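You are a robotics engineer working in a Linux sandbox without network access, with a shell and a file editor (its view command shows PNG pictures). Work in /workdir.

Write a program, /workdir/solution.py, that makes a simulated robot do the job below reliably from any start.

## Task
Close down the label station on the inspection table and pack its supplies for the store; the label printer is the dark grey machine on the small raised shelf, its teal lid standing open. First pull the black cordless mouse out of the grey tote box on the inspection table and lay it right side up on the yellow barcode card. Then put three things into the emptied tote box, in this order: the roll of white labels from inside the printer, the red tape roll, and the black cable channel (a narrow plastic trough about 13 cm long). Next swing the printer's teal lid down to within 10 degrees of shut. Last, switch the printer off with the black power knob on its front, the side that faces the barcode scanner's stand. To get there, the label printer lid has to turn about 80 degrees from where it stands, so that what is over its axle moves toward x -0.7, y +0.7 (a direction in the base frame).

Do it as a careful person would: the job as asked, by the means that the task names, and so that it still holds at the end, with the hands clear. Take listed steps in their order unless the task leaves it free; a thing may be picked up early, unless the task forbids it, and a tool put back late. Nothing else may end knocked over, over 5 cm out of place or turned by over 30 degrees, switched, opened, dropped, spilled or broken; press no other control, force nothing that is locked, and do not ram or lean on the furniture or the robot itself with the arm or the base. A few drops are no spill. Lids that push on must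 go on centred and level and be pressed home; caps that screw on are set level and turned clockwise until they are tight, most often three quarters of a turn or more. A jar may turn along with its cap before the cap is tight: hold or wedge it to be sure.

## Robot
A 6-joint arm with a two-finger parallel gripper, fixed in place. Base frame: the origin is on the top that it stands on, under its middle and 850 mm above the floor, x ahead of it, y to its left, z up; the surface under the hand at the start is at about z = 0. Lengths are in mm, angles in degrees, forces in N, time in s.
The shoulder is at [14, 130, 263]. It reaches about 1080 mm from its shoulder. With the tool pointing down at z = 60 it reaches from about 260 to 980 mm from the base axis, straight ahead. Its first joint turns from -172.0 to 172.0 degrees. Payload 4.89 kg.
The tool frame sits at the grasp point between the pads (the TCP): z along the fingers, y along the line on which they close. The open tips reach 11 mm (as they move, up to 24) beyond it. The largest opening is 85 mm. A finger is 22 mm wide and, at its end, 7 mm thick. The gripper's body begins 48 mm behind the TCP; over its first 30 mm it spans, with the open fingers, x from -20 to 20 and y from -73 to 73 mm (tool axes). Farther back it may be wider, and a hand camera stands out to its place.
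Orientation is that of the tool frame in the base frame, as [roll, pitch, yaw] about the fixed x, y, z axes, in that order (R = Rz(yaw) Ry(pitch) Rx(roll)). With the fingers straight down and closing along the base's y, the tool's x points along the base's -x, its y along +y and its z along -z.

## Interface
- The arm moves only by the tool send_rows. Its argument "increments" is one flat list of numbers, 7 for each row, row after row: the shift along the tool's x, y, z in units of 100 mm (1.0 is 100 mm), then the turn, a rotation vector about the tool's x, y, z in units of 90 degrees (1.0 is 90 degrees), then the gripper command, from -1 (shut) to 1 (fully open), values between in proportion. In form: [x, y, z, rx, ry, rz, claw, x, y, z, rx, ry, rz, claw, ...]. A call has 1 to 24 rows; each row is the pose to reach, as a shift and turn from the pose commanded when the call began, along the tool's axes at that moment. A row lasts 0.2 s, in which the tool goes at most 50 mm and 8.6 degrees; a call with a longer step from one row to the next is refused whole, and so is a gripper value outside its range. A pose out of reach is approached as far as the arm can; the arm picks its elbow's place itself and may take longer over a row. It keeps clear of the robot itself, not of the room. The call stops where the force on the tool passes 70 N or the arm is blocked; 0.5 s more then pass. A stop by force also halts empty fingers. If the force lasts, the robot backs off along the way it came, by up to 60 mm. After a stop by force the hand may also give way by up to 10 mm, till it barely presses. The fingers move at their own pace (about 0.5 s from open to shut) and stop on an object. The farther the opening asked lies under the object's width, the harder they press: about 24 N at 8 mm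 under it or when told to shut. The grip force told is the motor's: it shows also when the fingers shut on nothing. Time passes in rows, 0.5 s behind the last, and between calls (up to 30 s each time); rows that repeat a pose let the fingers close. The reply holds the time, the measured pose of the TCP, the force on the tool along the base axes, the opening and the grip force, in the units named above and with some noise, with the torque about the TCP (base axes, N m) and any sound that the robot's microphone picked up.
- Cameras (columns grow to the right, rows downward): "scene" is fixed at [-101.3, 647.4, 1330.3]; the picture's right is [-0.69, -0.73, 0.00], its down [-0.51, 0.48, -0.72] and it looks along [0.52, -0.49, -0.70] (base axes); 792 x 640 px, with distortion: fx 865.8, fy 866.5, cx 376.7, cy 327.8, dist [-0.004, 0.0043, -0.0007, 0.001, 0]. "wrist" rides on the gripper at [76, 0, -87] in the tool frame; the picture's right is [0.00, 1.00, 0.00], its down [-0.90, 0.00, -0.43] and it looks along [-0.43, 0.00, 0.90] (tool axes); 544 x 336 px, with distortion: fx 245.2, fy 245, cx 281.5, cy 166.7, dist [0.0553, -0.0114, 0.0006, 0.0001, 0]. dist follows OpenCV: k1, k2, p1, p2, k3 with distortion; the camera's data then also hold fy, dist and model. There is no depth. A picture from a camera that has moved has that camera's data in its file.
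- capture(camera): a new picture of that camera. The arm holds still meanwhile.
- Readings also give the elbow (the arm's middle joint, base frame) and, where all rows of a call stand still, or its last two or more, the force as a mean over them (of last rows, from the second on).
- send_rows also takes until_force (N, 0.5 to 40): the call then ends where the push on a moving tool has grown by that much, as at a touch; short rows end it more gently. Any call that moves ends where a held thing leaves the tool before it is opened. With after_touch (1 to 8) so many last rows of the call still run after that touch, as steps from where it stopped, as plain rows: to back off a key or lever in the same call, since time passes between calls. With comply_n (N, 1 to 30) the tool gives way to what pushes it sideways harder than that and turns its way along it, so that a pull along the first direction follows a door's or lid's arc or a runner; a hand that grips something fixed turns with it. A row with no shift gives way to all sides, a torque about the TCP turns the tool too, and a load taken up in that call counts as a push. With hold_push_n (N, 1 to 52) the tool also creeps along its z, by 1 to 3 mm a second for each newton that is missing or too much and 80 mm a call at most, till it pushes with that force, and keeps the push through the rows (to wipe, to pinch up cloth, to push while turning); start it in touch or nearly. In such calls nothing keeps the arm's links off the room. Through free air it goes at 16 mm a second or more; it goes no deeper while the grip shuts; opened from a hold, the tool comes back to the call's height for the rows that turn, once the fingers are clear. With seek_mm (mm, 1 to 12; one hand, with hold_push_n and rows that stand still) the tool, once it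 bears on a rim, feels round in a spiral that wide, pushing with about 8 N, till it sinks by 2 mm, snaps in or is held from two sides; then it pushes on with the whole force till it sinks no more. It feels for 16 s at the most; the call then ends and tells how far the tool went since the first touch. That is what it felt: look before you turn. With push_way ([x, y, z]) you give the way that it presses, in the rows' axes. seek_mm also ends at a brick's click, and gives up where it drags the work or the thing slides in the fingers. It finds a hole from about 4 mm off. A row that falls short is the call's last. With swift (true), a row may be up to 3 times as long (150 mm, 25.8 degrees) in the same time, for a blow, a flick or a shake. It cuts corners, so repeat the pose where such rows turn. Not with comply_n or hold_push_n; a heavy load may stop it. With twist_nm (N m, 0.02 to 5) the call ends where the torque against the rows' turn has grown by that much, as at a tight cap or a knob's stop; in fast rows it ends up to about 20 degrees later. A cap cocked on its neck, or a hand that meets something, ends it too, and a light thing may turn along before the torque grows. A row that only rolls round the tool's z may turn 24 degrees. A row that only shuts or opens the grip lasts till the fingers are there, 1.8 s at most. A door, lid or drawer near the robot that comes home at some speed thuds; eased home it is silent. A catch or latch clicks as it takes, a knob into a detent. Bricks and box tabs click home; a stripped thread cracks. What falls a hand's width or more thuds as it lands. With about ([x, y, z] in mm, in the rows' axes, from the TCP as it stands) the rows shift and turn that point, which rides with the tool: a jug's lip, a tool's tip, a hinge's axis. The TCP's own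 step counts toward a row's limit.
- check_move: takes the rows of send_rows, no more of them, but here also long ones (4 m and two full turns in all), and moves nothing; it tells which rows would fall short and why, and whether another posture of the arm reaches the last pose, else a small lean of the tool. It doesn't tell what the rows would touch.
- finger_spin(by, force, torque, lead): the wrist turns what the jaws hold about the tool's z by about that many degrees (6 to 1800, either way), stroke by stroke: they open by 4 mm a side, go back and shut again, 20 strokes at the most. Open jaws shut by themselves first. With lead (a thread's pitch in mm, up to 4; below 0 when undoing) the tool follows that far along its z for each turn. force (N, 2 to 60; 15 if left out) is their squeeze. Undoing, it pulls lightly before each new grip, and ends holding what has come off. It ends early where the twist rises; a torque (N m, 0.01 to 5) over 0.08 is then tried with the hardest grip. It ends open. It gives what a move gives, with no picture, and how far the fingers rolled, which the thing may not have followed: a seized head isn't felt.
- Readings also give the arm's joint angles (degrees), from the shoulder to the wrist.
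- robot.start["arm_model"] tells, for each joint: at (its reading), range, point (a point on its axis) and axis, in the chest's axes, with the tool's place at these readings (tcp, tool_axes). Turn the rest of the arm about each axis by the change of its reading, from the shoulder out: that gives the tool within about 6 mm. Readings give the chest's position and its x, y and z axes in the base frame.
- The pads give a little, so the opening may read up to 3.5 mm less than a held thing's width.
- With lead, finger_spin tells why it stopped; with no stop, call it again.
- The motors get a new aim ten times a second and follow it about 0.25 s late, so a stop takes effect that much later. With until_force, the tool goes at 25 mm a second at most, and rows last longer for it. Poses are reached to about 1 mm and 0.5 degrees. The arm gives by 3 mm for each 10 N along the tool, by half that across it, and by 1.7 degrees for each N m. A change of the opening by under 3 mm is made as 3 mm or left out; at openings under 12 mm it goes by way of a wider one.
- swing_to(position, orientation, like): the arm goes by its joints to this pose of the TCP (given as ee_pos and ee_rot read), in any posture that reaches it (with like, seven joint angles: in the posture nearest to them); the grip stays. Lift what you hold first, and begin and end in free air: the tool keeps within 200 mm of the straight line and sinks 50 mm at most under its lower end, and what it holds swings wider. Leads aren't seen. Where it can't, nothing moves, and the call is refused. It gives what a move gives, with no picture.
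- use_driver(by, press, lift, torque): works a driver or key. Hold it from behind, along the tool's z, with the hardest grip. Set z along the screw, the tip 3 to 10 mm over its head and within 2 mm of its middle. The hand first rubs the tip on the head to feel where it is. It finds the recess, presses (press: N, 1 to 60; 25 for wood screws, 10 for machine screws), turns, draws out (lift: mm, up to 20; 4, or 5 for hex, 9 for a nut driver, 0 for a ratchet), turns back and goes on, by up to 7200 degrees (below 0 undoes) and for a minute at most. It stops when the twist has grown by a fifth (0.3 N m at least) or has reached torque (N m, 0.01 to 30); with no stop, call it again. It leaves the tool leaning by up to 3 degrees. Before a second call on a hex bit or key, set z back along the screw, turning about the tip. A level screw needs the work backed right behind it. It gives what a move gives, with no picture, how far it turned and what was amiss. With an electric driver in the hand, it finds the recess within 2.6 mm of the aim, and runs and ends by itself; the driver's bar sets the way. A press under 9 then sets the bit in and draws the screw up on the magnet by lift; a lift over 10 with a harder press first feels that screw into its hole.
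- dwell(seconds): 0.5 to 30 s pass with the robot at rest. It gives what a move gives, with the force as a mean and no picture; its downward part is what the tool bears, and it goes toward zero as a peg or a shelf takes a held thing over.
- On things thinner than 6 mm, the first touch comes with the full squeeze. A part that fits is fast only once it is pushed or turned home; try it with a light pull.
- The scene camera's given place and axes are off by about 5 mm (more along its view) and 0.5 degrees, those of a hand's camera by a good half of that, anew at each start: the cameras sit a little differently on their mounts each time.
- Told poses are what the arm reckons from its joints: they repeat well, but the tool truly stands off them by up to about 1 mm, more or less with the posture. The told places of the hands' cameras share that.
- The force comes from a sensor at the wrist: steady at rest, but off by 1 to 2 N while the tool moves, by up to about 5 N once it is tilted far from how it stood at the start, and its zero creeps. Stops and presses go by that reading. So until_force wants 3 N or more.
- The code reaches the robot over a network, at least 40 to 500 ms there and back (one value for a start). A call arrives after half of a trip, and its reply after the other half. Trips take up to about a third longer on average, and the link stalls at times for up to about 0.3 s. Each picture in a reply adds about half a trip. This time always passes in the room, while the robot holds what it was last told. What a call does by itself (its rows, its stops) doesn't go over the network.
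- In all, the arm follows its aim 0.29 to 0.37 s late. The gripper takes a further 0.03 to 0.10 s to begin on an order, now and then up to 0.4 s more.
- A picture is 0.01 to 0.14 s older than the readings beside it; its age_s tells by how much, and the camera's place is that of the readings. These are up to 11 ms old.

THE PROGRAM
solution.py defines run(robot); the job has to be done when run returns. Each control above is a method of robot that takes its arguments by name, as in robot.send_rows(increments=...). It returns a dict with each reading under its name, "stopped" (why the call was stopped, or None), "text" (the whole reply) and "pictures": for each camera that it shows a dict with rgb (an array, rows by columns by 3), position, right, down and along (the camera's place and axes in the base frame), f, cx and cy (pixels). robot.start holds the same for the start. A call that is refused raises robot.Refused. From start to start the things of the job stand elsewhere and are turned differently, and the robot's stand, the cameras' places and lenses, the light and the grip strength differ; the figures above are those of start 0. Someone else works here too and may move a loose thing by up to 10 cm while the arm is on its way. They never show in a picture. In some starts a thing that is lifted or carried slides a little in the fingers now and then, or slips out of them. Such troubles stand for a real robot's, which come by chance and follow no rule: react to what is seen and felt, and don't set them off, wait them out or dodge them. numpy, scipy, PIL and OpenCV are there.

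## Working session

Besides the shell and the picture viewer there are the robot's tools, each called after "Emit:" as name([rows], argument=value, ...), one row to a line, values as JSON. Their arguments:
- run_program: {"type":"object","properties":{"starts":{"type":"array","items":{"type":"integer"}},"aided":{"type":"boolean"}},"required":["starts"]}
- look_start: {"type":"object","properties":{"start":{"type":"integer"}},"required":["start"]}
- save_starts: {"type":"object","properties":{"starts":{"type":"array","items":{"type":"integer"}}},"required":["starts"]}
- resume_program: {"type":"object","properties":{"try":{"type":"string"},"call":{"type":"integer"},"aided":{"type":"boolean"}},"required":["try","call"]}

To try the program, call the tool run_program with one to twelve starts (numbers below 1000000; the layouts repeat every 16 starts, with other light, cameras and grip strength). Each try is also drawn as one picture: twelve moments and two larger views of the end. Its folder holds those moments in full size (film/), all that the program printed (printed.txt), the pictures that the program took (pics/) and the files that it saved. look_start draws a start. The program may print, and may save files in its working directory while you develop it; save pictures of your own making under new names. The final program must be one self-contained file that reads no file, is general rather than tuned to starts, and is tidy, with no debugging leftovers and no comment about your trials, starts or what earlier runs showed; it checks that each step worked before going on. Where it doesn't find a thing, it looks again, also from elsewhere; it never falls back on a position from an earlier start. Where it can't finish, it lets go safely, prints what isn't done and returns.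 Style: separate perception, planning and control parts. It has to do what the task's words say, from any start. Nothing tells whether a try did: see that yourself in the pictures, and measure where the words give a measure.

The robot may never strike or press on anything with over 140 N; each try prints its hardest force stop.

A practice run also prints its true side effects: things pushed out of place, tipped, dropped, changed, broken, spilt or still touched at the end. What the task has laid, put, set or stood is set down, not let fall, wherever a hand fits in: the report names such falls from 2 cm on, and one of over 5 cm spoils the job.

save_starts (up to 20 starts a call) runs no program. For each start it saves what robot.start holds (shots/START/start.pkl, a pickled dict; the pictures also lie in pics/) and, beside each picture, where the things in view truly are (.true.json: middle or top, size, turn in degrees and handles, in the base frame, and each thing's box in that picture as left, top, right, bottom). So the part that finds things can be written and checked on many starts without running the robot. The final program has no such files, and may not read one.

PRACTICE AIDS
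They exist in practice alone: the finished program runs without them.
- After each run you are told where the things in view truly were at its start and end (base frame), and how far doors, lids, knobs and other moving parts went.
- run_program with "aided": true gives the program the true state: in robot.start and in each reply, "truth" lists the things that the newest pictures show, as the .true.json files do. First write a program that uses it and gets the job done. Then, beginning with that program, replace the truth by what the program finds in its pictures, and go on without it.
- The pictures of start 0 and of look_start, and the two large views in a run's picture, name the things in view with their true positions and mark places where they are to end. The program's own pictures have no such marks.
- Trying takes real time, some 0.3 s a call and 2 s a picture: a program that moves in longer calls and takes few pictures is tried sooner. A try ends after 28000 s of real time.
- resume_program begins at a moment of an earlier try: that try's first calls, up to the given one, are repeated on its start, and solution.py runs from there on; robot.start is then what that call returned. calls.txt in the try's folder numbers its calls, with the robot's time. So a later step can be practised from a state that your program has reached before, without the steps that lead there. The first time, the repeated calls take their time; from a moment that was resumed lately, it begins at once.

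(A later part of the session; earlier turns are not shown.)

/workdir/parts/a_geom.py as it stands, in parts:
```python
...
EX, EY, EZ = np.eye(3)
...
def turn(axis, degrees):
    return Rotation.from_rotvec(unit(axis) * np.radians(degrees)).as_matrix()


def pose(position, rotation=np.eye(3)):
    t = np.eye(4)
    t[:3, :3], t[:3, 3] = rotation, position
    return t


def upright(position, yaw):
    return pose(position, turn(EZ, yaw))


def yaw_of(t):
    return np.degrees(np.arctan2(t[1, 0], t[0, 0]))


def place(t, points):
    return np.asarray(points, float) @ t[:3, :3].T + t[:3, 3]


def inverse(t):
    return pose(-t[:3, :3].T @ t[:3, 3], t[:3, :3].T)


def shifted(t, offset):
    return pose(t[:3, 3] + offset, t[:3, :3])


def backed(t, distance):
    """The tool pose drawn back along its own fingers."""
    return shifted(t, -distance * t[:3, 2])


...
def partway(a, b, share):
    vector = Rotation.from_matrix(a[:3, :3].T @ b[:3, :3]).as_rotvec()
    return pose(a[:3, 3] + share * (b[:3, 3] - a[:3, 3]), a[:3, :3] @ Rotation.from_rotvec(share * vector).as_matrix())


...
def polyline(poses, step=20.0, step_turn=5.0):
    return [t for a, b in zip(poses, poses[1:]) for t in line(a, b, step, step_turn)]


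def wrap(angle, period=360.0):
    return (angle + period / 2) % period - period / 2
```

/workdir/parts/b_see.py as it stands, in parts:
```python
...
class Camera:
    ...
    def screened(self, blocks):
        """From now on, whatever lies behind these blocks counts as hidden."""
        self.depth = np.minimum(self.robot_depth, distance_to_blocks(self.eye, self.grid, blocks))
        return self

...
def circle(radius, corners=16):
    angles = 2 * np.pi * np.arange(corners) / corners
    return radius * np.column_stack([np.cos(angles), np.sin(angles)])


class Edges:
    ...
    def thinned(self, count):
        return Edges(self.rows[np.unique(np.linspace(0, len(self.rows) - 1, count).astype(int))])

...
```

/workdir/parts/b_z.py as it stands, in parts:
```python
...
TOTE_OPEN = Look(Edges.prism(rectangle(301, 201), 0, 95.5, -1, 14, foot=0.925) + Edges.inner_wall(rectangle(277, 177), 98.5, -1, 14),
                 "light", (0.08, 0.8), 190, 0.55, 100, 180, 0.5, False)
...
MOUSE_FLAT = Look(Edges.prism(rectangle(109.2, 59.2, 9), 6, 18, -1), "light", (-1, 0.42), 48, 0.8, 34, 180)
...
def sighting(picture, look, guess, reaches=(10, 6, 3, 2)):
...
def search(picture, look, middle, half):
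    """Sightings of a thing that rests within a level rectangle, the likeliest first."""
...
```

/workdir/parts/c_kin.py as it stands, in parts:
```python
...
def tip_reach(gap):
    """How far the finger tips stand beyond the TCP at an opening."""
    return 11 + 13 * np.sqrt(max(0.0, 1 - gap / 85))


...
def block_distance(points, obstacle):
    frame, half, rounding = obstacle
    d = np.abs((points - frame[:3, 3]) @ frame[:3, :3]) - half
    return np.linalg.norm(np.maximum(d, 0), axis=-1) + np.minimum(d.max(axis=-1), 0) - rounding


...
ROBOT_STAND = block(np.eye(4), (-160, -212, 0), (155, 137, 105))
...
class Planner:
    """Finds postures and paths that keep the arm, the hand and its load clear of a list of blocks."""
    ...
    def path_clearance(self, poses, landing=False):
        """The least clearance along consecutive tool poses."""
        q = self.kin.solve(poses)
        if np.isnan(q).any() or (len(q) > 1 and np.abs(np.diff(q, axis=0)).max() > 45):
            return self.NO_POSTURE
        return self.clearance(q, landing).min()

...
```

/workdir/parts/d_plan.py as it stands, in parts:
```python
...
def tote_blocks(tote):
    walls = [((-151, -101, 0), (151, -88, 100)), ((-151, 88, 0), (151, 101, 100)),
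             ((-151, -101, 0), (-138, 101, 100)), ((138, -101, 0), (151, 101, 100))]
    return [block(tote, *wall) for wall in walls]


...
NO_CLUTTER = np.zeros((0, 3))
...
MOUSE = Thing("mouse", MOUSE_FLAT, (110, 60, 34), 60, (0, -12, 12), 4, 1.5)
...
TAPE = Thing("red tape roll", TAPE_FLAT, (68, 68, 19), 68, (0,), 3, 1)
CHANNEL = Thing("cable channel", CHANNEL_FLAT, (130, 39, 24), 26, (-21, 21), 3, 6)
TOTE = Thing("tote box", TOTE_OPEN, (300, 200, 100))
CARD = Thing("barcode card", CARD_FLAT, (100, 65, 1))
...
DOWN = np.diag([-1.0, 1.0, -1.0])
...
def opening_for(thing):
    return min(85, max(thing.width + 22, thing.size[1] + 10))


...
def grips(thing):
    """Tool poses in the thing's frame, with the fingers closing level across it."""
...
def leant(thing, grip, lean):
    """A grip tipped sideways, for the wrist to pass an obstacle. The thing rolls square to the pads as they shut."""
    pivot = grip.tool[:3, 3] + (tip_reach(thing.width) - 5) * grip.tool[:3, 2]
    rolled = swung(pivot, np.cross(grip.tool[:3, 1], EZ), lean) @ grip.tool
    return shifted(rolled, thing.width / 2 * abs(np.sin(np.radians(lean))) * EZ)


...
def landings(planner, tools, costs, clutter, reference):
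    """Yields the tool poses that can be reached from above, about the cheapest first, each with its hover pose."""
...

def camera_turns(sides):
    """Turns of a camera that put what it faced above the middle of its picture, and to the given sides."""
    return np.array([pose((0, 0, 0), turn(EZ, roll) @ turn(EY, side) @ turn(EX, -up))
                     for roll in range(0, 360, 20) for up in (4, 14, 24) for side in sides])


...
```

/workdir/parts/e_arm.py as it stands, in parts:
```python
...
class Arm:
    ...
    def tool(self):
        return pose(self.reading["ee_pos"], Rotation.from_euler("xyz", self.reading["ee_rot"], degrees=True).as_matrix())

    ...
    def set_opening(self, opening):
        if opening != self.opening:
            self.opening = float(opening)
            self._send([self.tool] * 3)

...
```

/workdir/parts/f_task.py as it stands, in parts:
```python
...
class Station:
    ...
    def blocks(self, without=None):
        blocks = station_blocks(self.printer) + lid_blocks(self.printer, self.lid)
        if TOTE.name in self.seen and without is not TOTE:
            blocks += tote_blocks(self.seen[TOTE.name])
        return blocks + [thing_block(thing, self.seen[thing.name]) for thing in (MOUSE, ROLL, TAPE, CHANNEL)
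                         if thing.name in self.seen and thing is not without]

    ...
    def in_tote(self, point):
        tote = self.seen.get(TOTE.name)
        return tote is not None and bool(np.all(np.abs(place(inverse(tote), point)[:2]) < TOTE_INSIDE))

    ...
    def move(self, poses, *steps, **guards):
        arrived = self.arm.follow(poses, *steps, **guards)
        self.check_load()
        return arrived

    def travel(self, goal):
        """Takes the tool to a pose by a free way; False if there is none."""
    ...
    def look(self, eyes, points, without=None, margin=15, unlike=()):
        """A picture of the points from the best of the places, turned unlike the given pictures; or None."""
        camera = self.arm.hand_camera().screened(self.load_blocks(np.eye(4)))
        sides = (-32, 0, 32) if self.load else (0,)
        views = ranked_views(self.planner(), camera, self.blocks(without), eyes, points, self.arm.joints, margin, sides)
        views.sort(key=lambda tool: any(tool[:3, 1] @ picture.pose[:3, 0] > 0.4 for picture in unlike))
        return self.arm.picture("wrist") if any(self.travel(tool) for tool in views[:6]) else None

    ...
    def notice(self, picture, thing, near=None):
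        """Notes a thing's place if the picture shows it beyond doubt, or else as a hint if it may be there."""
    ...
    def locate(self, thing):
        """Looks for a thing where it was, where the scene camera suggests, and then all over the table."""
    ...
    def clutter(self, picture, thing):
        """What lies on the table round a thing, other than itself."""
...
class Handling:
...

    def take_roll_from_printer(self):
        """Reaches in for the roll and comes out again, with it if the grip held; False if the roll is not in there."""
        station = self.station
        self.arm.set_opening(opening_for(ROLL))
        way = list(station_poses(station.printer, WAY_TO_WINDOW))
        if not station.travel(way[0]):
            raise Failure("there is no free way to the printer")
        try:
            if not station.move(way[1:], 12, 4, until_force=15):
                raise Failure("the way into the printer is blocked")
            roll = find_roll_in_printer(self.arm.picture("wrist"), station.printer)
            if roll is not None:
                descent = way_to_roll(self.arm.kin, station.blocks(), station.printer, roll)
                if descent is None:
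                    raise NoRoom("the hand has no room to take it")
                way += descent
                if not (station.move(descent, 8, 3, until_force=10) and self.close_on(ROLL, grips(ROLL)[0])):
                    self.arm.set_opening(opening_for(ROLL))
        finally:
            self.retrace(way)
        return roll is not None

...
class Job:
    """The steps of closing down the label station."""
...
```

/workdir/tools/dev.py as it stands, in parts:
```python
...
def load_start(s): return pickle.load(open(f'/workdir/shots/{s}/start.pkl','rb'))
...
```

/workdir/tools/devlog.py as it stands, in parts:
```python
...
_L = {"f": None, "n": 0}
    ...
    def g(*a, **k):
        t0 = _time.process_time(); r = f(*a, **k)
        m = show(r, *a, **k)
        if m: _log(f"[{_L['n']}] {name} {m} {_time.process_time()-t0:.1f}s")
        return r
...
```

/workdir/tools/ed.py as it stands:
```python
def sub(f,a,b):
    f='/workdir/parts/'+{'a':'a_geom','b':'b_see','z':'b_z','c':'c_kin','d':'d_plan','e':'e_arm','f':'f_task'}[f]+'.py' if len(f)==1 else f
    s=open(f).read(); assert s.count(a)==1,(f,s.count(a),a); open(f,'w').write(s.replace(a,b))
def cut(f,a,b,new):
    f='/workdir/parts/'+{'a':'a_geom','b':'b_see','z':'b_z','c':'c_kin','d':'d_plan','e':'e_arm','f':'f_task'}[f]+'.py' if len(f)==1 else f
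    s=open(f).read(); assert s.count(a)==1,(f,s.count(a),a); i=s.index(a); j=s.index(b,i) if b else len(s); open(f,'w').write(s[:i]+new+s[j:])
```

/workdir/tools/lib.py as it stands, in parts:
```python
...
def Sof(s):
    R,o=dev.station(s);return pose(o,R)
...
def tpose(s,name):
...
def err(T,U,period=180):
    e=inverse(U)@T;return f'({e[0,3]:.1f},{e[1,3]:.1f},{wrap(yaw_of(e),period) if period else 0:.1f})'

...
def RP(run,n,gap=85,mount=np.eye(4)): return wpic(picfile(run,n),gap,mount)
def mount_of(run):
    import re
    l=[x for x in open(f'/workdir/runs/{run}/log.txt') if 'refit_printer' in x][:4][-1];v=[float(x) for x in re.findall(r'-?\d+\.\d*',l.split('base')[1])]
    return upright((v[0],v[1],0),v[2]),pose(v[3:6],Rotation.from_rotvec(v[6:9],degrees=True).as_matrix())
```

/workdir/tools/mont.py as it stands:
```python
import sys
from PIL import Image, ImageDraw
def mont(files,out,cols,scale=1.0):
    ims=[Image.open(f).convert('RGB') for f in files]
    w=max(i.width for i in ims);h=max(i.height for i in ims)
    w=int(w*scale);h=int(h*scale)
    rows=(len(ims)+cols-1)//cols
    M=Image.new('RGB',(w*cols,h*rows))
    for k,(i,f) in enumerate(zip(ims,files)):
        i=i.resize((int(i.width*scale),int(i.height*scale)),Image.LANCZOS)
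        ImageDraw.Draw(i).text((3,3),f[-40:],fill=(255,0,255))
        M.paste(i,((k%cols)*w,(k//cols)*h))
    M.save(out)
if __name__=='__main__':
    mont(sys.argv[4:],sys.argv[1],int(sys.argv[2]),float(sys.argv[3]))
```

View /workdir/runs/013_start43/film.png

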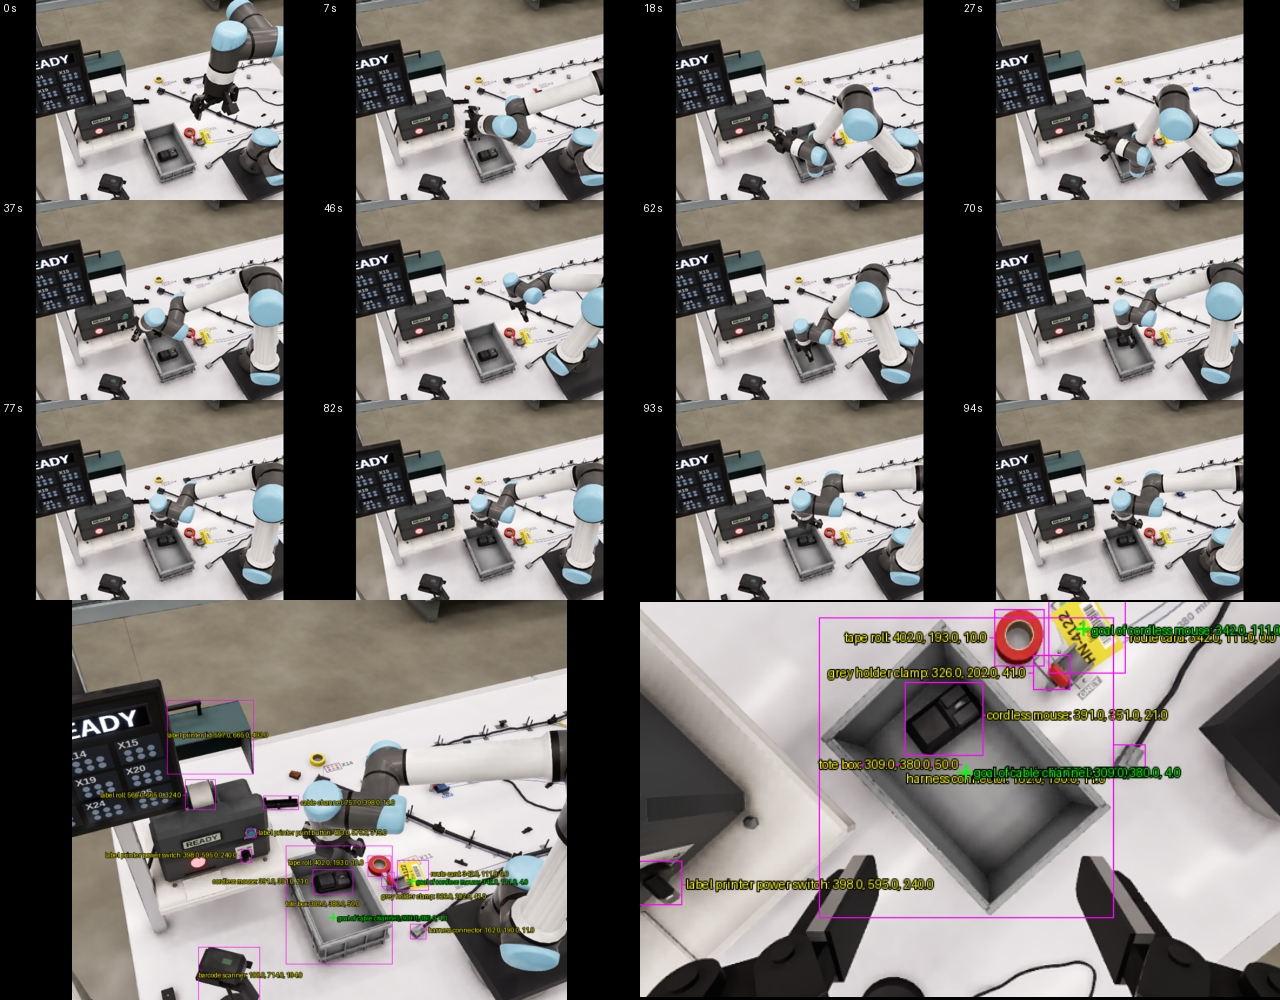

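View /workdir/runs/013_start45/film.png

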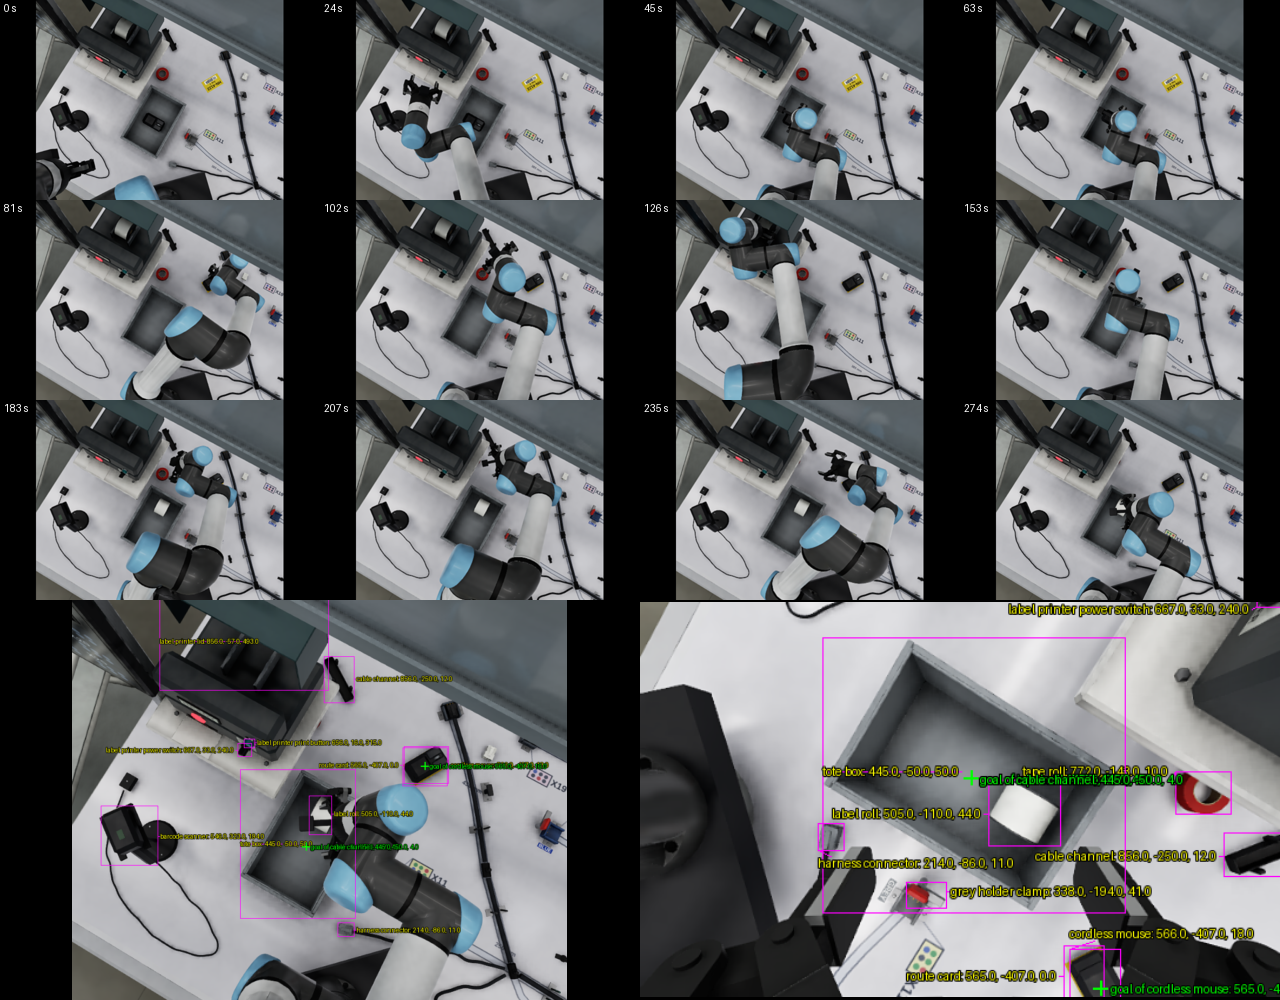

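```bash
cd /workdir; grep -n "red tape\|plan_pick" runs/013_start45/log.txt | cut -c1-150 | sed -n 1,22p; cat > tools/mc.py <<'E'
import sys,pickle;sys.path.insert(0,'/workdir/tools')
from lib import *
import lib
class Stub:
    def __init__(s,n): s.start=dev.load_start(n)
def world(n):
    job=Job(Stub(n));st=job.station;S=st.printer=Sof(n)
    st.seen={TOTE.name:S@pose((-260,-285,0)),CARD.name:tpose(n,'route card'),TAPE.name:tpose(n,'tape roll'),CHANNEL.name:tpose(n,'cable channel'),MOUSE.name:tpose(n,'cordless mouse')}
    return job,st,S
def samples(n,thing,k):
    job,st,S=world(n);rng=np.random.default_rng(n);out=[];T0=st.seen[thing.name]
    if thing is not MOUSE: st.seen[MOUSE.name]=st.seen[CARD.name].copy()
    pts=thing.look.edges.point
    while len(out)<k:
        r,a=rng.uniform(50,100),rng.uniform(0,6.283);T=upright(T0[:3,3]+(r*np.cos(a),r*np.sin(a),0),yaw_of(T0)+rng.uniform(-15,15))
        if min(block_distance(place(T,pts),b).min() for b in st.blocks(thing)+[ROBOT_STAND])>0 and (thing is MOUSE)==st.in_tote(T[:3,3]): out.append(T)
    return job,st,S,out
if __name__=='__main__':
  for n in map(int,sys.argv[1:]):
    for thing in (TAPE,CHANNEL):
        job,st,S,Ts=samples(n,thing,12);bad=[];e0=inverse(S)@st.seen[thing.name];hi=[]
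        for T in Ts:
            st.seen[thing.name]=T;e=inverse(S)@T
            opts=[(g,l) for g in grips(thing) for l in (0,4,-4,8,-8)]
            P=Planner(job.arm.kin,st.blocks(thing),opening_for(thing));tools=T@np.array([leant(thing,g,l) for g,l in opts])
            L=next(landings(P,tools,np.array([g.cost+.025*thing.width*abs(l) for g,l in opts]),NO_CLUTTER,job.arm.joints),None)
            if L is None: bad.append(f'({e[0,3]:.0f},{e[1,3]:.0f},{wrap(yaw_of(e),180):.0f})')
            elif L.cost>15: hi.append(f'{L.cost:.0f}')
        print(n,thing.name[:5],f'({e0[0,3]:.0f},{e0[1,3]:.0f},{wrap(yaw_of(e0),180):.0f})','bad',*bad,'hi',*hi,flush=True)
E
export OMP_NUM_THREADS=1; (python tools/mc.py 0 1 2 3 4 5 6 7 > /tmp/d0.txt 2>&1 &) ; python tools/mc.py 8 9 10 11 12 13 14 15 > /tmp/d1.txt 2>&1; sleep 10; cat /tmp/d0.txt /tmp/d1.txt
```

```text
6:[0] sightings red tape roll (-14.4,-198.5,0.0|1,t0)1.00/1.0 (-14.4,-198.5,0.0|-32,t0)1.00/1.0 (-14.4,-198.5,0.0|1,t0)1.00/1.0 0.1s
26:[11] sightings red tape roll (-13.8,-198.5,0.0|11,t0)1.00/0.3 (-13.8,-198.5,0.0|-32,t0)1.00/0.3 (-36.4,-151.8,0.0|19,t0)0.15/0.6 0.0s
32:[13] sightings red tape roll  0.0s
35:[14] plan_pick mouse tilt 10 cost 3.2 (-259.9,-286.4,27.7|90,t10) 1.5s
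42:[17] plan_pick mouse tilt 10 cost 1.7 (-260.2,-286.8,27.7|90,t10) 1.0s
51:[24] sightings red tape roll (300.0,-342.2,0.0|-88,t0)0.22/0.4 (300.6,-340.2,0.0|49,t0)0.24/0.3 0.0s
66:[33] sightings red tape roll  0.0s
96:[55] sightings red tape roll (-14.9,-198.5,0.0|-1,t0)1.00/1.0 (-14.9,-198.5,0.0|-5,t0)1.00/1.0 (-70.9,-201.6,0.0|17,t0)0.13/0.5 0.1s
100:[56] plan_pick red tape roll tilt -20 cost 4.9 (-14.1,-201.4,22.6|-75,t20) 2.2s
104:[58] sightings red tape roll (-14.6,-199.3,0.0|2,t0)1.00/1.0 (-14.3,-199.2,0.0|50,t0)1.00/1.0 (-14.7,-199.3,0.0|38,t0)1.00/1.0 0.0s
106:[58] plan_pick red tape roll tilt -20 cost 3.7 (-13.8,-202.2,22.6|-75,t20) 2.3s
115:[66] sightings red tape roll  0.0s
117:[67] sightings red tape roll  0.1s
120:[69] sightings red tape roll (36.9,-120.5,0.0|30,t0)0.73/1.0 (37.5,-124.1,0.0|9,t0)0.69/0.9 (36.9,-120.4,0.0|-6,t0)0.69/0.9 0.1s
123:[71] sightings red tape roll (36.9,-120.4,0.0|4,t0)1.00/1.0 (36.9,-120.4,0.0|41,t0)1.00/1.0 (37.0,-120.3,0.0|-15,t0)1.00/1.0 0.1s
128:[73] sightings red tape roll  0.0s
131:[75] sightings red tape roll (37.1,-120.6,0.0|0,t0)1.00/1.0 (37.8,-120.6,0.0|33,t0)1.00/1.0 (37.0,-120.6,0.0|8,t0)1.00/1.0 0.1s
135:[77] sightings red tape roll  0.0s
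138:[79] sightings red tape roll (37.2,-120.5,0.0|1,t0)1.00/1.0 (37.8,-120.3,0.0|76,t0)1.00/1.0 (37.0,-120.4,0.0|10,t0)1.00/1.0 0.1s
142:[81] sightings red tape roll  0.0s
145:[83] sightings red tape roll (37.2,-120.3,0.0|-1,t0)1.00/1.0 (37.7,-120.2,0.0|61,t0)1.00/1.0 (37.0,-120.2,0.0|35,t0)1.00/1.0 0.1s
149:[85] sightings red tape roll  0.0s
0 red t (-46,-381,11) bad hi
0 cable (138,-123,-14) bad (73,-73,-28) (57,-127,1) hi 20 21 15
1 red t (36,-403,-55) bad hi
1 cable (114,-241,-61) bad hi
2 red t (-38,-243,-4) bad hi
2 cable (143,-242,3) bad hi
3 red t (-35,-211,2) bad (-19,-133,-0) (-51,-139,9) (15,-138,8) (-20,-144,7) (-82,-127,6) hi 30
3 cable (166,-256,18) bad hi
4 red t (-137,-479,-56) bad hi
4 cable (157,-257,10) bad hi
5 red t (152,-173,35) bad hi
5 cable (344,-247,-16) bad hi 15
6 red t (-11,-208,66) bad (30,-129,57) (-20,-115,64) (-91,-150,78) (27,-121,58) hi 19 23
6 cable (277,-177,17) bad hi 15
7 red t (94,-351,-76) bad hi
7 cable (277,-198,-87) bad hi 17
8 red t (142,-287,-34) bad hi
8 cable (144,-151,44) bad (72,-150,32) (95,-96,37) (119,-97,53) (92,-103,47) (87,-150,38) (127,-103,41) (98,-85,33) (156,-86,40) (85,-109,42) hi
9 red t (18,-393,-64) bad hi
9 cable (99,-329,-86) bad hi
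10 red t (176,-222,7) bad hi
10 cable (99,-321,86) bad hi
11 red t (-158,-472,4) bad hi
11 cable (197,-267,74) bad hi
12 red t (15,-273,-5) bad hi
12 cable (182,-190,75) bad hi
13 red t (-15,-199,-14) bad (4,-138,-1) (42,-141,-2) (-99,-146,-5) (56,-144,-13) (50,-140,-28) hi
13 cable (172,-136,56) bad (90,-107,43) hi 15 23
14 red t (46,-197,-86) bad (0,-137,-81) (27,-105,80) hi 25
14 cable (221,-197,29) bad hi
15 red t (4,-299,-0) bad hi
15 cable (247,-228,31) bad hi
```

```bash
cd /workdir; cat tools/exp.sh; cat parts/ex3.py; tail -5 runs/013_start43/calls.txt | cut -c1-200; grep refit runs/013_start43/log.txt runs/013_start45/log.txt; cat tools/pics.py; ls /tmp/*.py
```

```text
#!/bin/bash
# usage: exp.sh file  -> solution.py = library + devlog + experiment
cd /workdir; cat parts/[a-z]_*.py tools/devlog.py $1 > solution.py; python -m py_compile solution.py && rm -rf __pycache__
def run(robot):
    S=station_truth(robot.start['truth']);a=XArm(robot);T=S@pose((-260,-285,0))
    a.pl.blocks=room1(S)+toteblocks(T)+lidblocks(S,85);known={t['name']:t for t in robot.start['truth']}
    def see(c,t):
        d=unit(np.subtract(t,c));best=None
        u0=unit(np.cross(d,[0.01,1,0]));u1=np.cross(d,u0)
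        for k in range(0,360,15):
            T=S@look(c,t,np.cos(np.radians(k))*u0+np.sin(np.radians(k))*u1);q=a.kin.solve(T)
            sc=min(a.pl.clearance(q)[0],40)-abs(np.nan_to_num(q[0,5]))/20
            if best is None or sc>best[0]: best=(sc,T)
        print('see',c,t,round(best[0]))
        if best[0]>8 and a.travel(best[1]):
            r=robot.capture(camera='wrist');known.update({t['name']:t for t in r['truth']})
    see((-400,-250,470),(-150,-10,280));see((-350,-90,420),(-150,-10,280));see((-260,-330,380),(-260,-285,0));see((-100,-450,470),(-80,-450,0));see((-50,-430,520),(30,-140,450));see((100,-330,450),(170,-200,0))
    for n in('cable channel','tape roll','route card'):
        if n in known:
            p=place(inverse(S),known[n]['centre']);print(n,p.round(),known[n]['yaw']-yaw_of(S))
            see(p+[0,-60,240],p);see(p+[20,-110,150],p)
    see((-230,-560,170),(-250,-480,0))
35 87.9 s capture
36 90.1 s send_rows
37 90.4 s capture
38 93.3 s send_rows
39 93.5 s capture
runs/013_start43/log.txt:[2] refit_printer base [554.85, 667.5] 0.02 mount [0. 0. 0.] [0. 0. 0.] 0.0s
runs/013_start43/log.txt:[4] refit_printer base [559.41, 664.09] -0.03 mount [-2.4 -3.2  1.5] [ 0.09 -0.25 -0.13] 0.0s
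runs/013_start43/log.txt:[7] refit_printer base [559.32, 664.78] 0.04 mount [-1.6 -4.2  1.7] [-0.11 -0.34 -0.15] 0.0s
runs/013_start43/log.txt:[10] refit_printer base [559.27, 664.68] 0.04 mount [-2.  -4.2  1.7] [-0.12 -0.27 -0.14] 0.0s
runs/013_start45/log.txt:[2] refit_printer base [836.0, -30.9] -44.94 mount [0. 0. 0.] [0. 0. 0.] 0.0s
runs/013_start45/log.txt:[4] refit_printer base [830.88, -31.98] -45.23 mount [-0.5 -0.8 -2.8] [ 0.12 -0.16  0.15] 0.0s
runs/013_start45/log.txt:[7] refit_printer base [830.97, -31.0] -44.89 mount [-1.4 -0.3 -3.4] [0.23 0.01 0.02] 0.0s
runs/013_start45/log.txt:[9] refit_printer base [830.78, -31.04] -44.91 mount [-1.5 -0.  -3.5] [0.29 0.05 0.03] 0.0s
import sys;sys.path.insert(0,'/workdir/tools')
from lib import picfile
from mont import mont
mont([picfile(sys.argv[1],int(n)) for n in sys.argv[4:]],'/workdir/view/a.png',int(sys.argv[2]),float(sys.argv[3]))
/tmp/d7.py
/tmp/e1.py
/tmp/e2.py
/tmp/e3.py
/tmp/e4.py
/tmp/t.py
/tmp/t1.py
/tmp/t2.py
/tmp/w7.py
```

```bash
cd /workdir; python tools/pics.py 013_start43 2 1.5 18 27; cp view/a.png view/m.png; python tools/pics.py 013_start45 2 1.5 71 79; python - <<'E'
import cv2,numpy as np
a,b=cv2.imread('view/m.png'),cv2.imread('view/a.png');cv2.imwrite('view/b.png',np.vstack([a,b]))
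E
```

```text
(no output)
```

View /workdir/view/b.png

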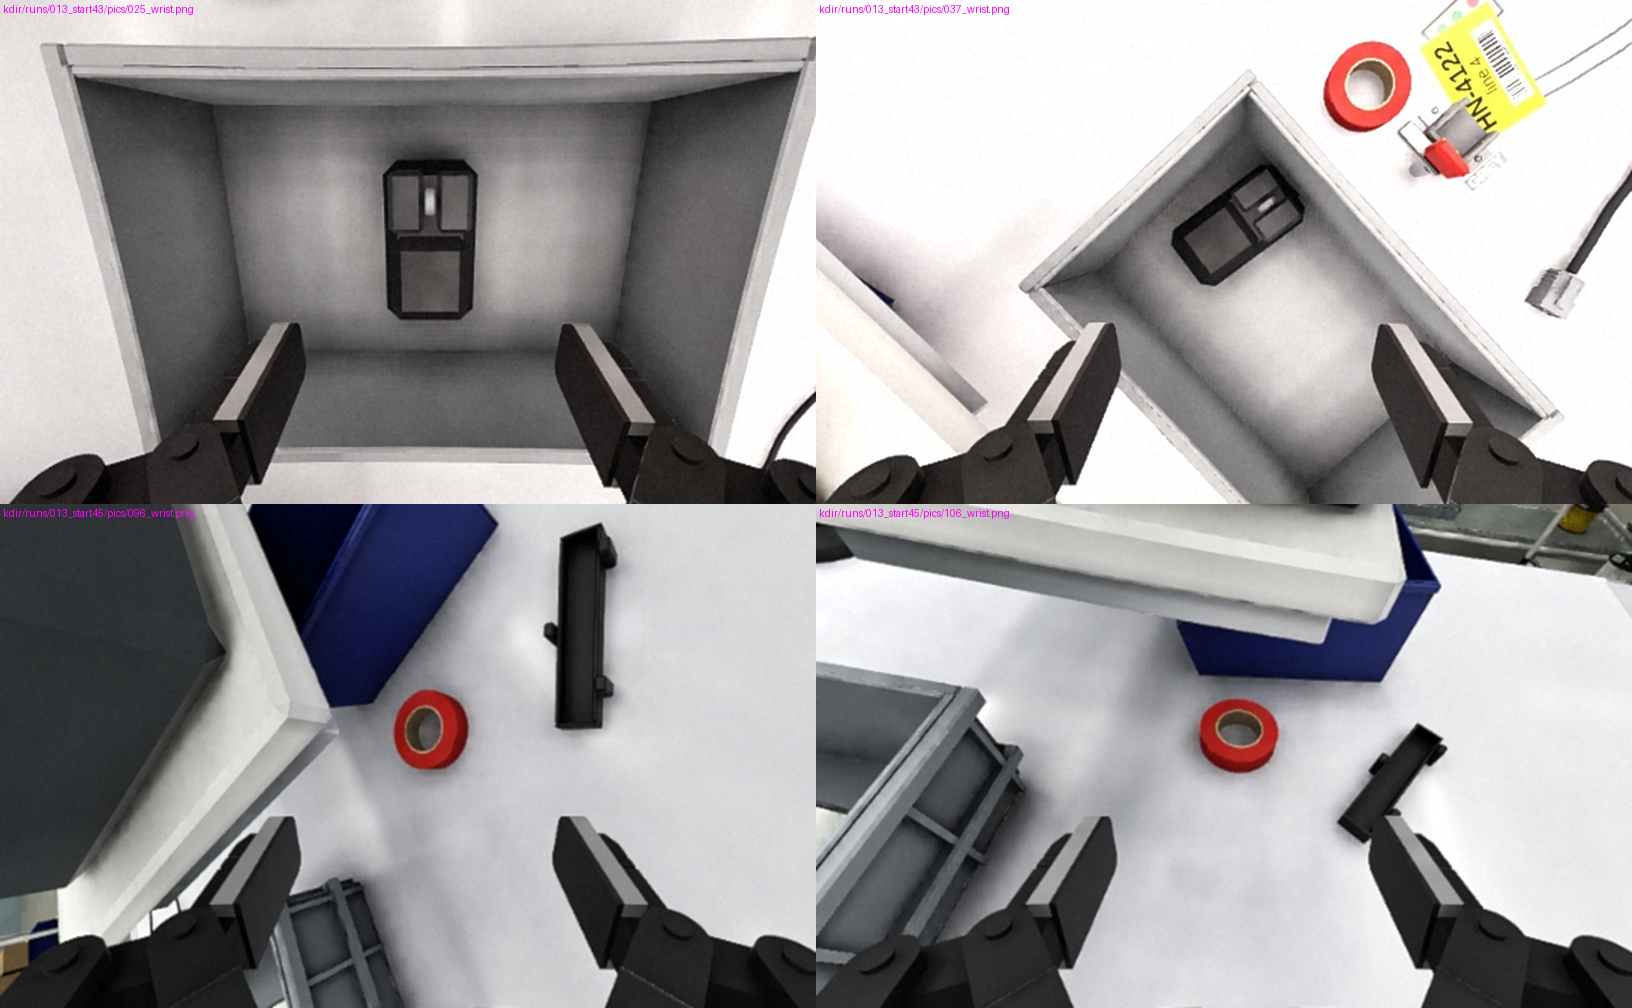

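```bash
cd /workdir; cat /tmp/e4.py; echo; cat /tmp/e3.py | head -30; ls runs
```

```text
def run(robot):
    import re
    _L["f"] = open("log.txt", "w")
    st = Station(robot); arm = st.arm; kin = arm.kin; st.printer = upright((560, 615, 0), 0); arm.set_opening(9)
    for c6, q6s in ((40, (-30, 0, 20, 35, 50, 65, 80, 110)), (-100, (-150, -120, -90, -60))):
        st.travel(kin.forward(np.array([0, 5, 95, 125, 120, c6]))[0]); print("q6", q6s)
        for q4 in (60, 90, 105, 120, 135, 150, 180):
            res = []
            for q6 in q6s:
                qs = list(np.linspace(arm.joints, [0, 5, 95, q4, 138, q6], 7)[1:]) + [[0, 5, 95, q4, a, q6] for a in np.arange(139.5, 166, 1.5)]
                rows = []
                for step in (inverse(arm.tool) @ t for t in kin.forward(np.array(qs))):
                    rows += [*step[:3, 3] / 100, *Rotation.from_matrix(step[:3, :3]).as_rotvec(degrees=True) / 90, 9 / 42.5 - 1]
                m = re.search(r"\(row (\d+):", robot.check_move(increments=[float(v) for v in rows])["text"])
                res.append(round(float(qs[int(m[1]) - 1][4])) if m else 999)
            print(q4, res)


def run(robot):
    import pickle
    _L["f"] = open("log.txt", "w")
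    arm = Arm(robot); kin = arm.kin; rng = np.random.default_rng(0); P = Planner(kin, [], 60); out = []
    def check(q):
        qs = np.linspace(arm.joints, q, 13)[1:]; rows = []
        for step in (inverse(arm.tool) @ t for t in kin.forward(qs)):
            rows += [*step[:3, 3] / 100, *Rotation.from_matrix(step[:3, :3]).as_rotvec(degrees=True) / 90, 0.4]
        try: return qs, robot.check_move(increments=[float(v) for v in rows])
        except robot.Refused as e: return qs, {"text": "REFUSED " + str(e)}
    st = Station(robot); st.printer = upright((560, 615, 0), 0)
    st.travel(kin.forward(np.array([0, 5, 105, 110, 90, 0]))[0]); arm.reading = st.arm.reading
    n = 0
    while n < 500:
        q = rng.uniform([-85, -40, 90, 10, 20, -150], [85, 45, 160, 220, 143, 150]); T = kin.forward(q)[0]
        if max(separation(t, arm.tool)[1] for t in kin.forward(np.linspace(arm.joints, q, 25))) > 160 or T[2, 2] > 0 or T[2, 3] > 650 or P.clearance(np.linspace(arm.joints, q, 25)).min() < 5: continue
        n += 1; qs, r = check(q); out.append((qs, r["text"]))
    pickle.dump(out, open("checks.pkl", "wb"))
002_start2
003_start1
004_start0
005_start16
005_start22
005_start27
005_start29
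006_start32
007_start32
007_start33
008_start33
009_start33
010_start33
011_start33
012_start33
013_start39
013_start40
013_start43
013_start45
```

```bash
cd /workdir; python - <<'E'
import sys;sys.path.insert(0,'tools')
from ed import *
sub('d','''def camera_turns(sides):''','''def touches(thing):
    """Poses of the shut hand in a thing's frame, with their costs: its tips on the thing's top, or in the tape's hole."""
    spot = (7 if thing is TAPE else thing.size[2] + 4) * EZ
    turns = [(turn(EZ, yaw) @ turn(EY, tilt) @ DOWN @ turn(EZ, spin), tilt) for tilt in (0, 12, 24, 36, 44, 50)
             for yaw in range(0, 360, 15 if tilt else 360) for spin in range(0, 360, 30)]
    return (np.array([backed(pose(spot, rotation), tip_reach(0) - 4) for rotation, _ in turns]),
            np.array([0.15 * tilt for _, tilt in turns]))


def freer_places(blocks, thing, where, clutter):
    """Level shifts along which a thing can slide to where the hand has more room over it, the best first."""
    shifts = np.array([np.r_[step, 0] for distance in (30, 55, 80, 105, 135) for step in circle(distance, 24)])
    swept = place(where, thing.look.edges.thinned(32).point) + np.linspace(0.2, 1, 5)[:, None, None, None] * shifts[:, None]
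    column = where[:3, 3] + shifts[:, None] + np.arange(60, 400, 40)[:, None] * EZ
    free, room = (np.min([block_distance(points, b) for b in blocks], axis=0) for points in (swept, column))
    costs = 0.15 * np.linalg.norm(shifts, axis=1) - np.minimum(room.min(axis=1), 85) - 4 * np.minimum(free.min(axis=(0, 2)), 3)
    if len(clutter):
        costs += 25 * (spatial.cKDTree(clutter[:, :2]).query(swept[..., :2])[0].min(axis=(0, 2)) < 6)
    return shifts[np.argsort(costs)[:8]]


def camera_turns(sides):''')
sub('f','''    def take_roll_from_printer(self):''','''    def slide_out(self, thing, clutter):
        """Draws a thing to a freer place with the shut finger tips; False if there is no room even for those."""
        station, where = self.station, self.station.seen[thing.name]
        planner = Planner(self.arm.kin, station.blocks(thing), 0)
        tools, costs = touches(thing)
        shifts = freer_places(planner.blocks + [ROBOT_STAND], thing, where, clutter)
        self.arm.set_opening(0)
        for landing in islice(landings(planner, where @ tools, costs, NO_CLUTTER, self.arm.joints), 20):
            for shift in shifts:
                way = polyline([landing.tool, shifted(landing.tool, shift), shifted(landing.hover, shift)], 10)
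                if planner.path_clearance(way, landing=True) > 3 and station.travel(landing.hover):
                    self.draw(thing, landing, shift)
                    return True
        return False

    def draw(self, thing, landing, shift):
        station = self.station
        if station.move([partway(landing.tool, landing.hover, 0.08)], 6, until_force=8):
            station.move([shifted(landing.tool, -14 * EZ)], 2, until_force=4)
        if thing is TAPE:
            station.move([shifted(self.arm.tool, 3 * EZ), shifted(self.arm.tool, 3 * EZ + shift)], 5, until_force=12)
        else:
            station.move([shifted(self.arm.tool, shift)], 5, hold_push_n=6, push_way=(-self.arm.tool[2, :3]).tolist())
        drawn = (self.arm.tool[:3, 3] - landing.tool[:3, 3]) * (1, 1, 0)
        station.seen[thing.name] = shifted(station.seen[thing.name], drawn)
        station.move([shifted(landing.hover, drawn)], 10)

    def take_roll_from_printer(self):''')
E
cat > /tmp/x.py <<'E'

def setup(robot, S, m):
    _L["f"] = open("log.txt", "w")
    job = Job(robot); st = job.station; st.printer = upright((S[0], S[1], 0), S[2])
    st.arm.mount_error = pose(m[:3], Rotation.from_rotvec(m[3:], degrees=True).as_matrix())
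    st.seen[TOTE.name] = st.printer @ pose((-260, -285, 0))
    return job, st
E
cat /tmp/x.py - > /tmp/e5.py <<'E'
def run(robot):
    job, st = setup(robot, (559.27, 664.68, 0.04), [-2, -4.2, 1.7, -0.12, -0.27, -0.14])
    st.notice(st.locate(TOTE), MOUSE, st.seen[TOTE.name][:3, 3])
    print(job.handling.slide_out(MOUSE, NO_CLUTTER))
    st.notice(st.locate(TOTE), MOUSE, st.seen[TOTE.name][:3, 3])
E
tools/exp.sh /tmp/e5.py
```

```text
(no output)
```

Emit:
resume_program(try="013_start43", call=39)

```text
start 43: the program crashed; ended at 96 s after 2 calls; force stops 0; side effects: none; picture: runs/014_start43/film.png
truly, at the start (base frame, mm): cordless mouse middle [300.0, 380.0, 21.0], turned 180.0 degrees; route card middle [342.0, 111.0, 0.0], turned -9.0 degrees; label roll middle [560.0, 665.0, 324.0], turned -90.0 degrees; order 4107 tote box top [300.0, 380.0, 4.0], turned 180.0 degrees; tape roll middle [402.0, 193.0, 10.0], turned 4.0 degrees; cable channel middle [757.0, 398.0, 12.0], turned -106.0 degrees; label printer lid middle [597.0, 665.0, 493.0], turned to 85.0 degrees (shut 0.0, open 85.0); label printer power switch middle [398.0, 595.0, 240.0], turned to 90.0 degrees (shut 0.0, open 90.0)
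truly, at the end (base frame, mm): cordless mouse middle [391.0, 351.0, 21.0], turned 173.0 degrees; route card middle [342.0, 111.0, 0.0], turned -9.0 degrees; label roll middle [560.0, 665.0, 324.0], turned -90.0 degrees; order 4107 tote box top [309.0, 380.0, 4.0], turned 180.0 degrees; tape roll middle [402.0, 193.0, 10.0], turned 4.0 degrees; cable channel middle [757.0, 398.0, 12.0], turned -106.0 degrees; label printer lid middle [597.0, 665.0, 493.0], turned to 85.0 degrees (shut 0.0, open 85.0); label printer power switch middle [398.0, 595.0, 240.0], turned to 90.0 degrees (shut 0.0, open 90.0); label printer print button middle [403.0, 575.0, 315.0], slid to -0.0 (shut 0.0, open 5.0); tote box middle [309.0, 380.0, 50.0], turned 180.0 degrees; grey holder clamp middle [326.0, 202.0, 41.0], turned to 0.0 degrees (shut 0.0, open 90.0); barcode scanner middle [108.0, 714.0, 194.0], turned -125.0 degrees; harness connector middle [162.0, 190.0, 11.0], turned 107.0 degrees
truly, parts that move: label printer lid turns from 0 (shut) to 85 (open) degrees: 85 at the start, 85 to 85 on the way, 85 at the end; label printer power switch turns from 0 (shut) to 90 (open) degrees: 90 at the start, 90 to 90 on the way, 90 at the end; label printer print button slides from 0 (shut) to 5 (open) mm: -0 at the start, -0 to -0 on the way, -0 at the end; grey holder clamp turns from 0 (shut) to 90 (open) degrees: 0 at the start, 0 to 0 on the way, 0 at the end
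Traceback (most recent call last):
  File "solution.py", line 1739, in run
    print(job.handling.slide_out(MOUSE, NO_CLUTTER))
          ~~~~~~~~~~~~~~~~~~~~~~^^^^^^^^^^^^^^^^^^^
  File "solution.py", line 1393, in slide_out
    station, where = self.station, self.station.seen[thing.name]
                                   ~~~~~~~~~~~~~~~~~^^^^^^^^^^^^
KeyError: 'mouse'
```

```bash
cd /workdir; cut -c1-200 runs/014_start43/log.txt; python - <<'E'
import sys;sys.path.insert(0,'/workdir/tools')
from lib import *
S,m=mount_of('013_start43')
for n in (25,27,39):
    p=RP('013_start43',n,82,m)
    tote=S@pose((-260,-285,0))
    s=sighting(p,TOTE_OPEN,tote);print(n,'tote',err(s.pose,tote),s.quality,s.share)
    for tt in (tote,s.pose):
        p.screened(tote_blocks(tt))
        for x in search(p,MOUSE_FLAT,tote,(170,170))[:3]:
            y=sighting(p,MOUSE_FLAT,shifted(x.pose,4*EZ),(4,2));print('   ',err(y.pose,tote),round(y.quality,2),round(y.share,2))
E
```

```text
[1] _send t=95 n=3  (-292.9,-256.8,313.1|-43,t22) err=0.4 F=[-0.6, -0.4, -0.8] gap=82.4   0.0s
[2] picture wrist eye (-260.4,-284.7,420.4|-133,t4) 0.0s
[2] sightings tote box (-251.4,-284.3,0.0|-0,t0)0.98/1.0 (-249.7,-278.6,0.0|3,t0)0.86/1.0 (-245.9,-290.1,0.0|3,t0)0.83/1.0 1.2s
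[2] sightings barcode card (-217.8,-554.4,0.0|171,t0)0.99/0.5 (-225.2,-537.7,0.0|22,t0)0.36/0.7 (-208.8,-543.7,0.0|146,t0)0.49/0.4 0.1s
[2] sightings red tape roll (-157.5,-472.2,0.0|-2,t0)1.00/0.9 (-210.7,-476.5,0.0|27,t0)0.18/0.7 (-159.7,-418.3,0.0|-2,t0)0.21/0.6 0.0s
[2] sightings cable channel (-151.2,-325.1,4.0|86,t0)0.60/0.8 (-199.7,-318.5,4.0|78,t0)0.46/0.9 (-205.9,-366.5,4.0|11,t0)0.34/0.7 0.3s
[2] sightings mouse (-168.4,-313.9,4.0|84,t0)0.75/1.0 (-141.4,-294.2,4.0|171,t0)0.70/0.7 (-146.7,-348.1,4.0|171,t0)0.79/0.5 0.4s
25 tote (8.7,0.6,-0.3) 0.9630317773904886 0.8043478260869565
    (91.6,-28.8,83.7) 0.76 1.0
    (119.0,-7.7,-7.7) 0.59 0.67
    (113.6,-62.6,-5.1) 0.72 0.5
    (91.6,-28.8,83.7) 0.76 1.0
    (118.2,-10.5,-12.4) 0.67 0.72
    (113.6,-62.6,-5.1) 0.7 0.52
27 tote (-2.2,0.7,-0.3) 0.6805565368726059 0.5702479338842975
    (91.6,-28.8,83.6) 1.0 1.0
    (113.2,-57.7,-6.4) 0.8 0.65
    (118.3,-9.9,-7.7) 0.27 0.81
    (91.6,-28.8,83.6) 1.0 1.0
    (113.0,-57.2,-5.7) 0.68 0.73
    (117.7,-9.8,-11.4) 0.37 0.79
39 tote (8.9,0.6,-0.3) 0.948022599765452 1.0
    (91.9,-29.0,83.9) 0.99 1.0
    (118.8,-8.6,-8.3) 0.7 0.65
    (113.7,-62.4,-7.5) 0.67 0.52
    (91.9,-29.0,83.9) 0.99 1.0
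    (118.8,-8.8,-8.8) 0.63 0.72
    (113.6,-62.3,-7.8) 0.68 0.57
```

```bash
cd /workdir; cat /tmp/x.py - > /tmp/e5.py <<'E'
def run(robot):
    job, st = setup(robot, (559.27, 664.68, 0.04), [-2, -4.2, 1.7, -0.12, -0.27, -0.14])
    st.notice(st.locate(TOTE), MOUSE, st.seen[TOTE.name][:3, 3]); st.locate(MOUSE)
    print(job.handling.slide_out(MOUSE, NO_CLUTTER))
    st.notice(st.locate(TOTE), MOUSE, st.seen[TOTE.name][:3, 3])
E
tools/exp.sh /tmp/e5.py
```

```text
(no output)
```

Emit:
resume_program(try="013_start43", call=39)

```text
start 43: the program ran to its end; ended at 126 s after 12 calls; force stops 0; side effects: none; picture: runs/015_start43/film.png
truly, at the start (base frame, mm): cordless mouse middle [300.0, 380.0, 21.0], turned 180.0 degrees; route card middle [342.0, 111.0, 0.0], turned -9.0 degrees; label roll middle [560.0, 665.0, 324.0], turned -90.0 degrees; order 4107 tote box top [300.0, 380.0, 4.0], turned 180.0 degrees; tape roll middle [402.0, 193.0, 10.0], turned 4.0 degrees; cable channel middle [757.0, 398.0, 12.0], turned -106.0 degrees; label printer lid middle [597.0, 665.0, 493.0], turned to 85.0 degrees (shut 0.0, open 85.0); label printer power switch middle [398.0, 595.0, 240.0], turned to 90.0 degrees (shut 0.0, open 90.0)
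truly, at the end (base frame, mm): cordless mouse middle [344.0, 379.0, 21.0], turned 174.0 degrees; route card middle [342.0, 111.0, 0.0], turned -9.0 degrees; label roll middle [560.0, 665.0, 324.0], turned -90.0 degrees; order 4107 tote box top [309.0, 380.0, 4.0], turned 180.0 degrees; tape roll middle [402.0, 193.0, 10.0], turned 4.0 degrees; cable channel middle [757.0, 398.0, 12.0], turned -106.0 degrees; label printer lid middle [597.0, 665.0, 493.0], turned to 85.0 degrees (shut 0.0, open 85.0); label printer power switch middle [398.0, 595.0, 240.0], turned to 90.0 degrees (shut 0.0, open 90.0); label printer print button middle [403.0, 575.0, 315.0], slid to -0.0 (shut 0.0, open 5.0); tote box middle [309.0, 380.0, 50.0], turned 180.0 degrees; grey holder clamp middle [326.0, 202.0, 41.0], turned to 0.0 degrees (shut 0.0, open 90.0); barcode scanner middle [108.0, 714.0, 194.0], turned -125.0 degrees; harness connector middle [162.0, 190.0, 11.0], turned 107.0 degrees
truly, parts that move: label printer lid turns from 0 (shut) to 85 (open) degrees: 85 at the start, 85 to 85 on the way, 85 at the end; label printer power switch turns from 0 (shut) to 90 (open) degrees: 90 at the start, 90 to 90 on the way, 90 at the end; label printer print button slides from 0 (shut) to 5 (open) mm: -0 at the start, -0 to -0 on the way, -0 at the end; grey holder clamp turns from 0 (shut) to 90 (open) degrees: 0 at the start, 0 to 0 on the way, 0 at the end
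True
```

```bash
cd /workdir; cut -c1-230 runs/015_start43/log.txt | tail -14;  cat /tmp/x.py - > /tmp/e6.py <<'E'
def run(robot):
    job, st = setup(robot, (830.78, -31.04, -44.91), [-1.5, 0, -3.5, 0.29, 0.05, 0.03])
    st.seen[TAPE.name] = st.printer @ pose((37, -120, 0)); p = st.locate(TAPE)
    print(job.handling.slide_out(TAPE, st.clutter(p, TAPE)))
    st.locate(TAPE)
E
tools/exp.sh /tmp/e6.py
```

```text
[4] sightings barcode card (-218.0,-554.0,0.0|-9,t0)1.00/0.2 (-219.3,-553.9,0.0|-9,t0)1.00/0.2 (-217.9,-553.9,0.0|171,t0)1.00/0.2 0.1s
[4] sightings cable channel (-177.5,-193.7,0.0|173,t0)0.63/0.5 (195.0,-266.4,0.0|75,t0)0.81/0.4 (186.5,-297.7,0.0|75,t0)0.69/0.4 0.4s
[5] _send t=104 n=3  (-189.3,-276.7,226.1|-63,t22) err=0.1 F=[-0.3, 0.4, -0.4] gap=0.0   0.0s
[6] _send t=106 n=7  (-168.5,-313.6,197.1|-36,t0) err=0.3 F=[-0.4, -0.1, -0.4] gap=0.0   0.0s
[7] _send t=113 n=22 {'until_force': 8} (-169.5,-313.7,72.9|-36,t0) err=0.8 F=[0.5, -0.7, -0.9] gap=0.0   0.0s
[8] _send t=115 n=14 {'until_force': 4} (-168.1,-313.7,61.8|-37,t0) err=13.8 F=[0.1, -0.5, 0.5] gap=0.0 stopped in row 8: the force on the tool changed by as much as was asked; th  0.0s
[9] _send t=118 n=12 {'hold_push_n': 6, 'push_way': [6.162975822039155e-33, 1.2246467991473532e-16, 0.9999999999999999]} (-215.5,-285.5,61.6|-37,t0) err=0.7 F=[2.0, -0.8, 3.9] gap=0.0   0.0s
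[10] _send t=122 n=15  (-216.6,-286.0,194.2|-36,t0) err=3.0 F=[-0.2, -1.2, -0.2] gap=0.0   0.0s
[11] _send t=126 n=11  (-257.8,-241.5,313.8|-83,t22) err=0.8 F=[-0.3, -0.3, -0.9] gap=0.0   0.0s
[12] picture wrist eye (-250.7,-284.3,420.9|-173,t4) 0.0s
[12] sightings tote box (-251.5,-284.5,0.0|-0,t0)0.99/0.9 (-251.6,-288.7,0.0|2,t0)0.87/0.9 (-256.2,-272.2,0.0|174,t0)0.74/0.9 1.2s
[12] sightings barcode card  0.0s
[12] sightings cable channel (195.2,-266.4,0.0|74,t0)1.00/0.5 (-398.8,-259.1,0.0|79,t0)0.93/0.4 (-108.0,-255.5,0.0|102,t0)0.90/0.4 0.4s
[12] sightings mouse (-216.1,-286.0,4.0|84,t0)1.00/1.0 (-221.7,-340.6,4.0|85,t0)0.59/0.7 (-221.9,-340.5,4.0|84,t0)0.59/0.7 0.6s
```

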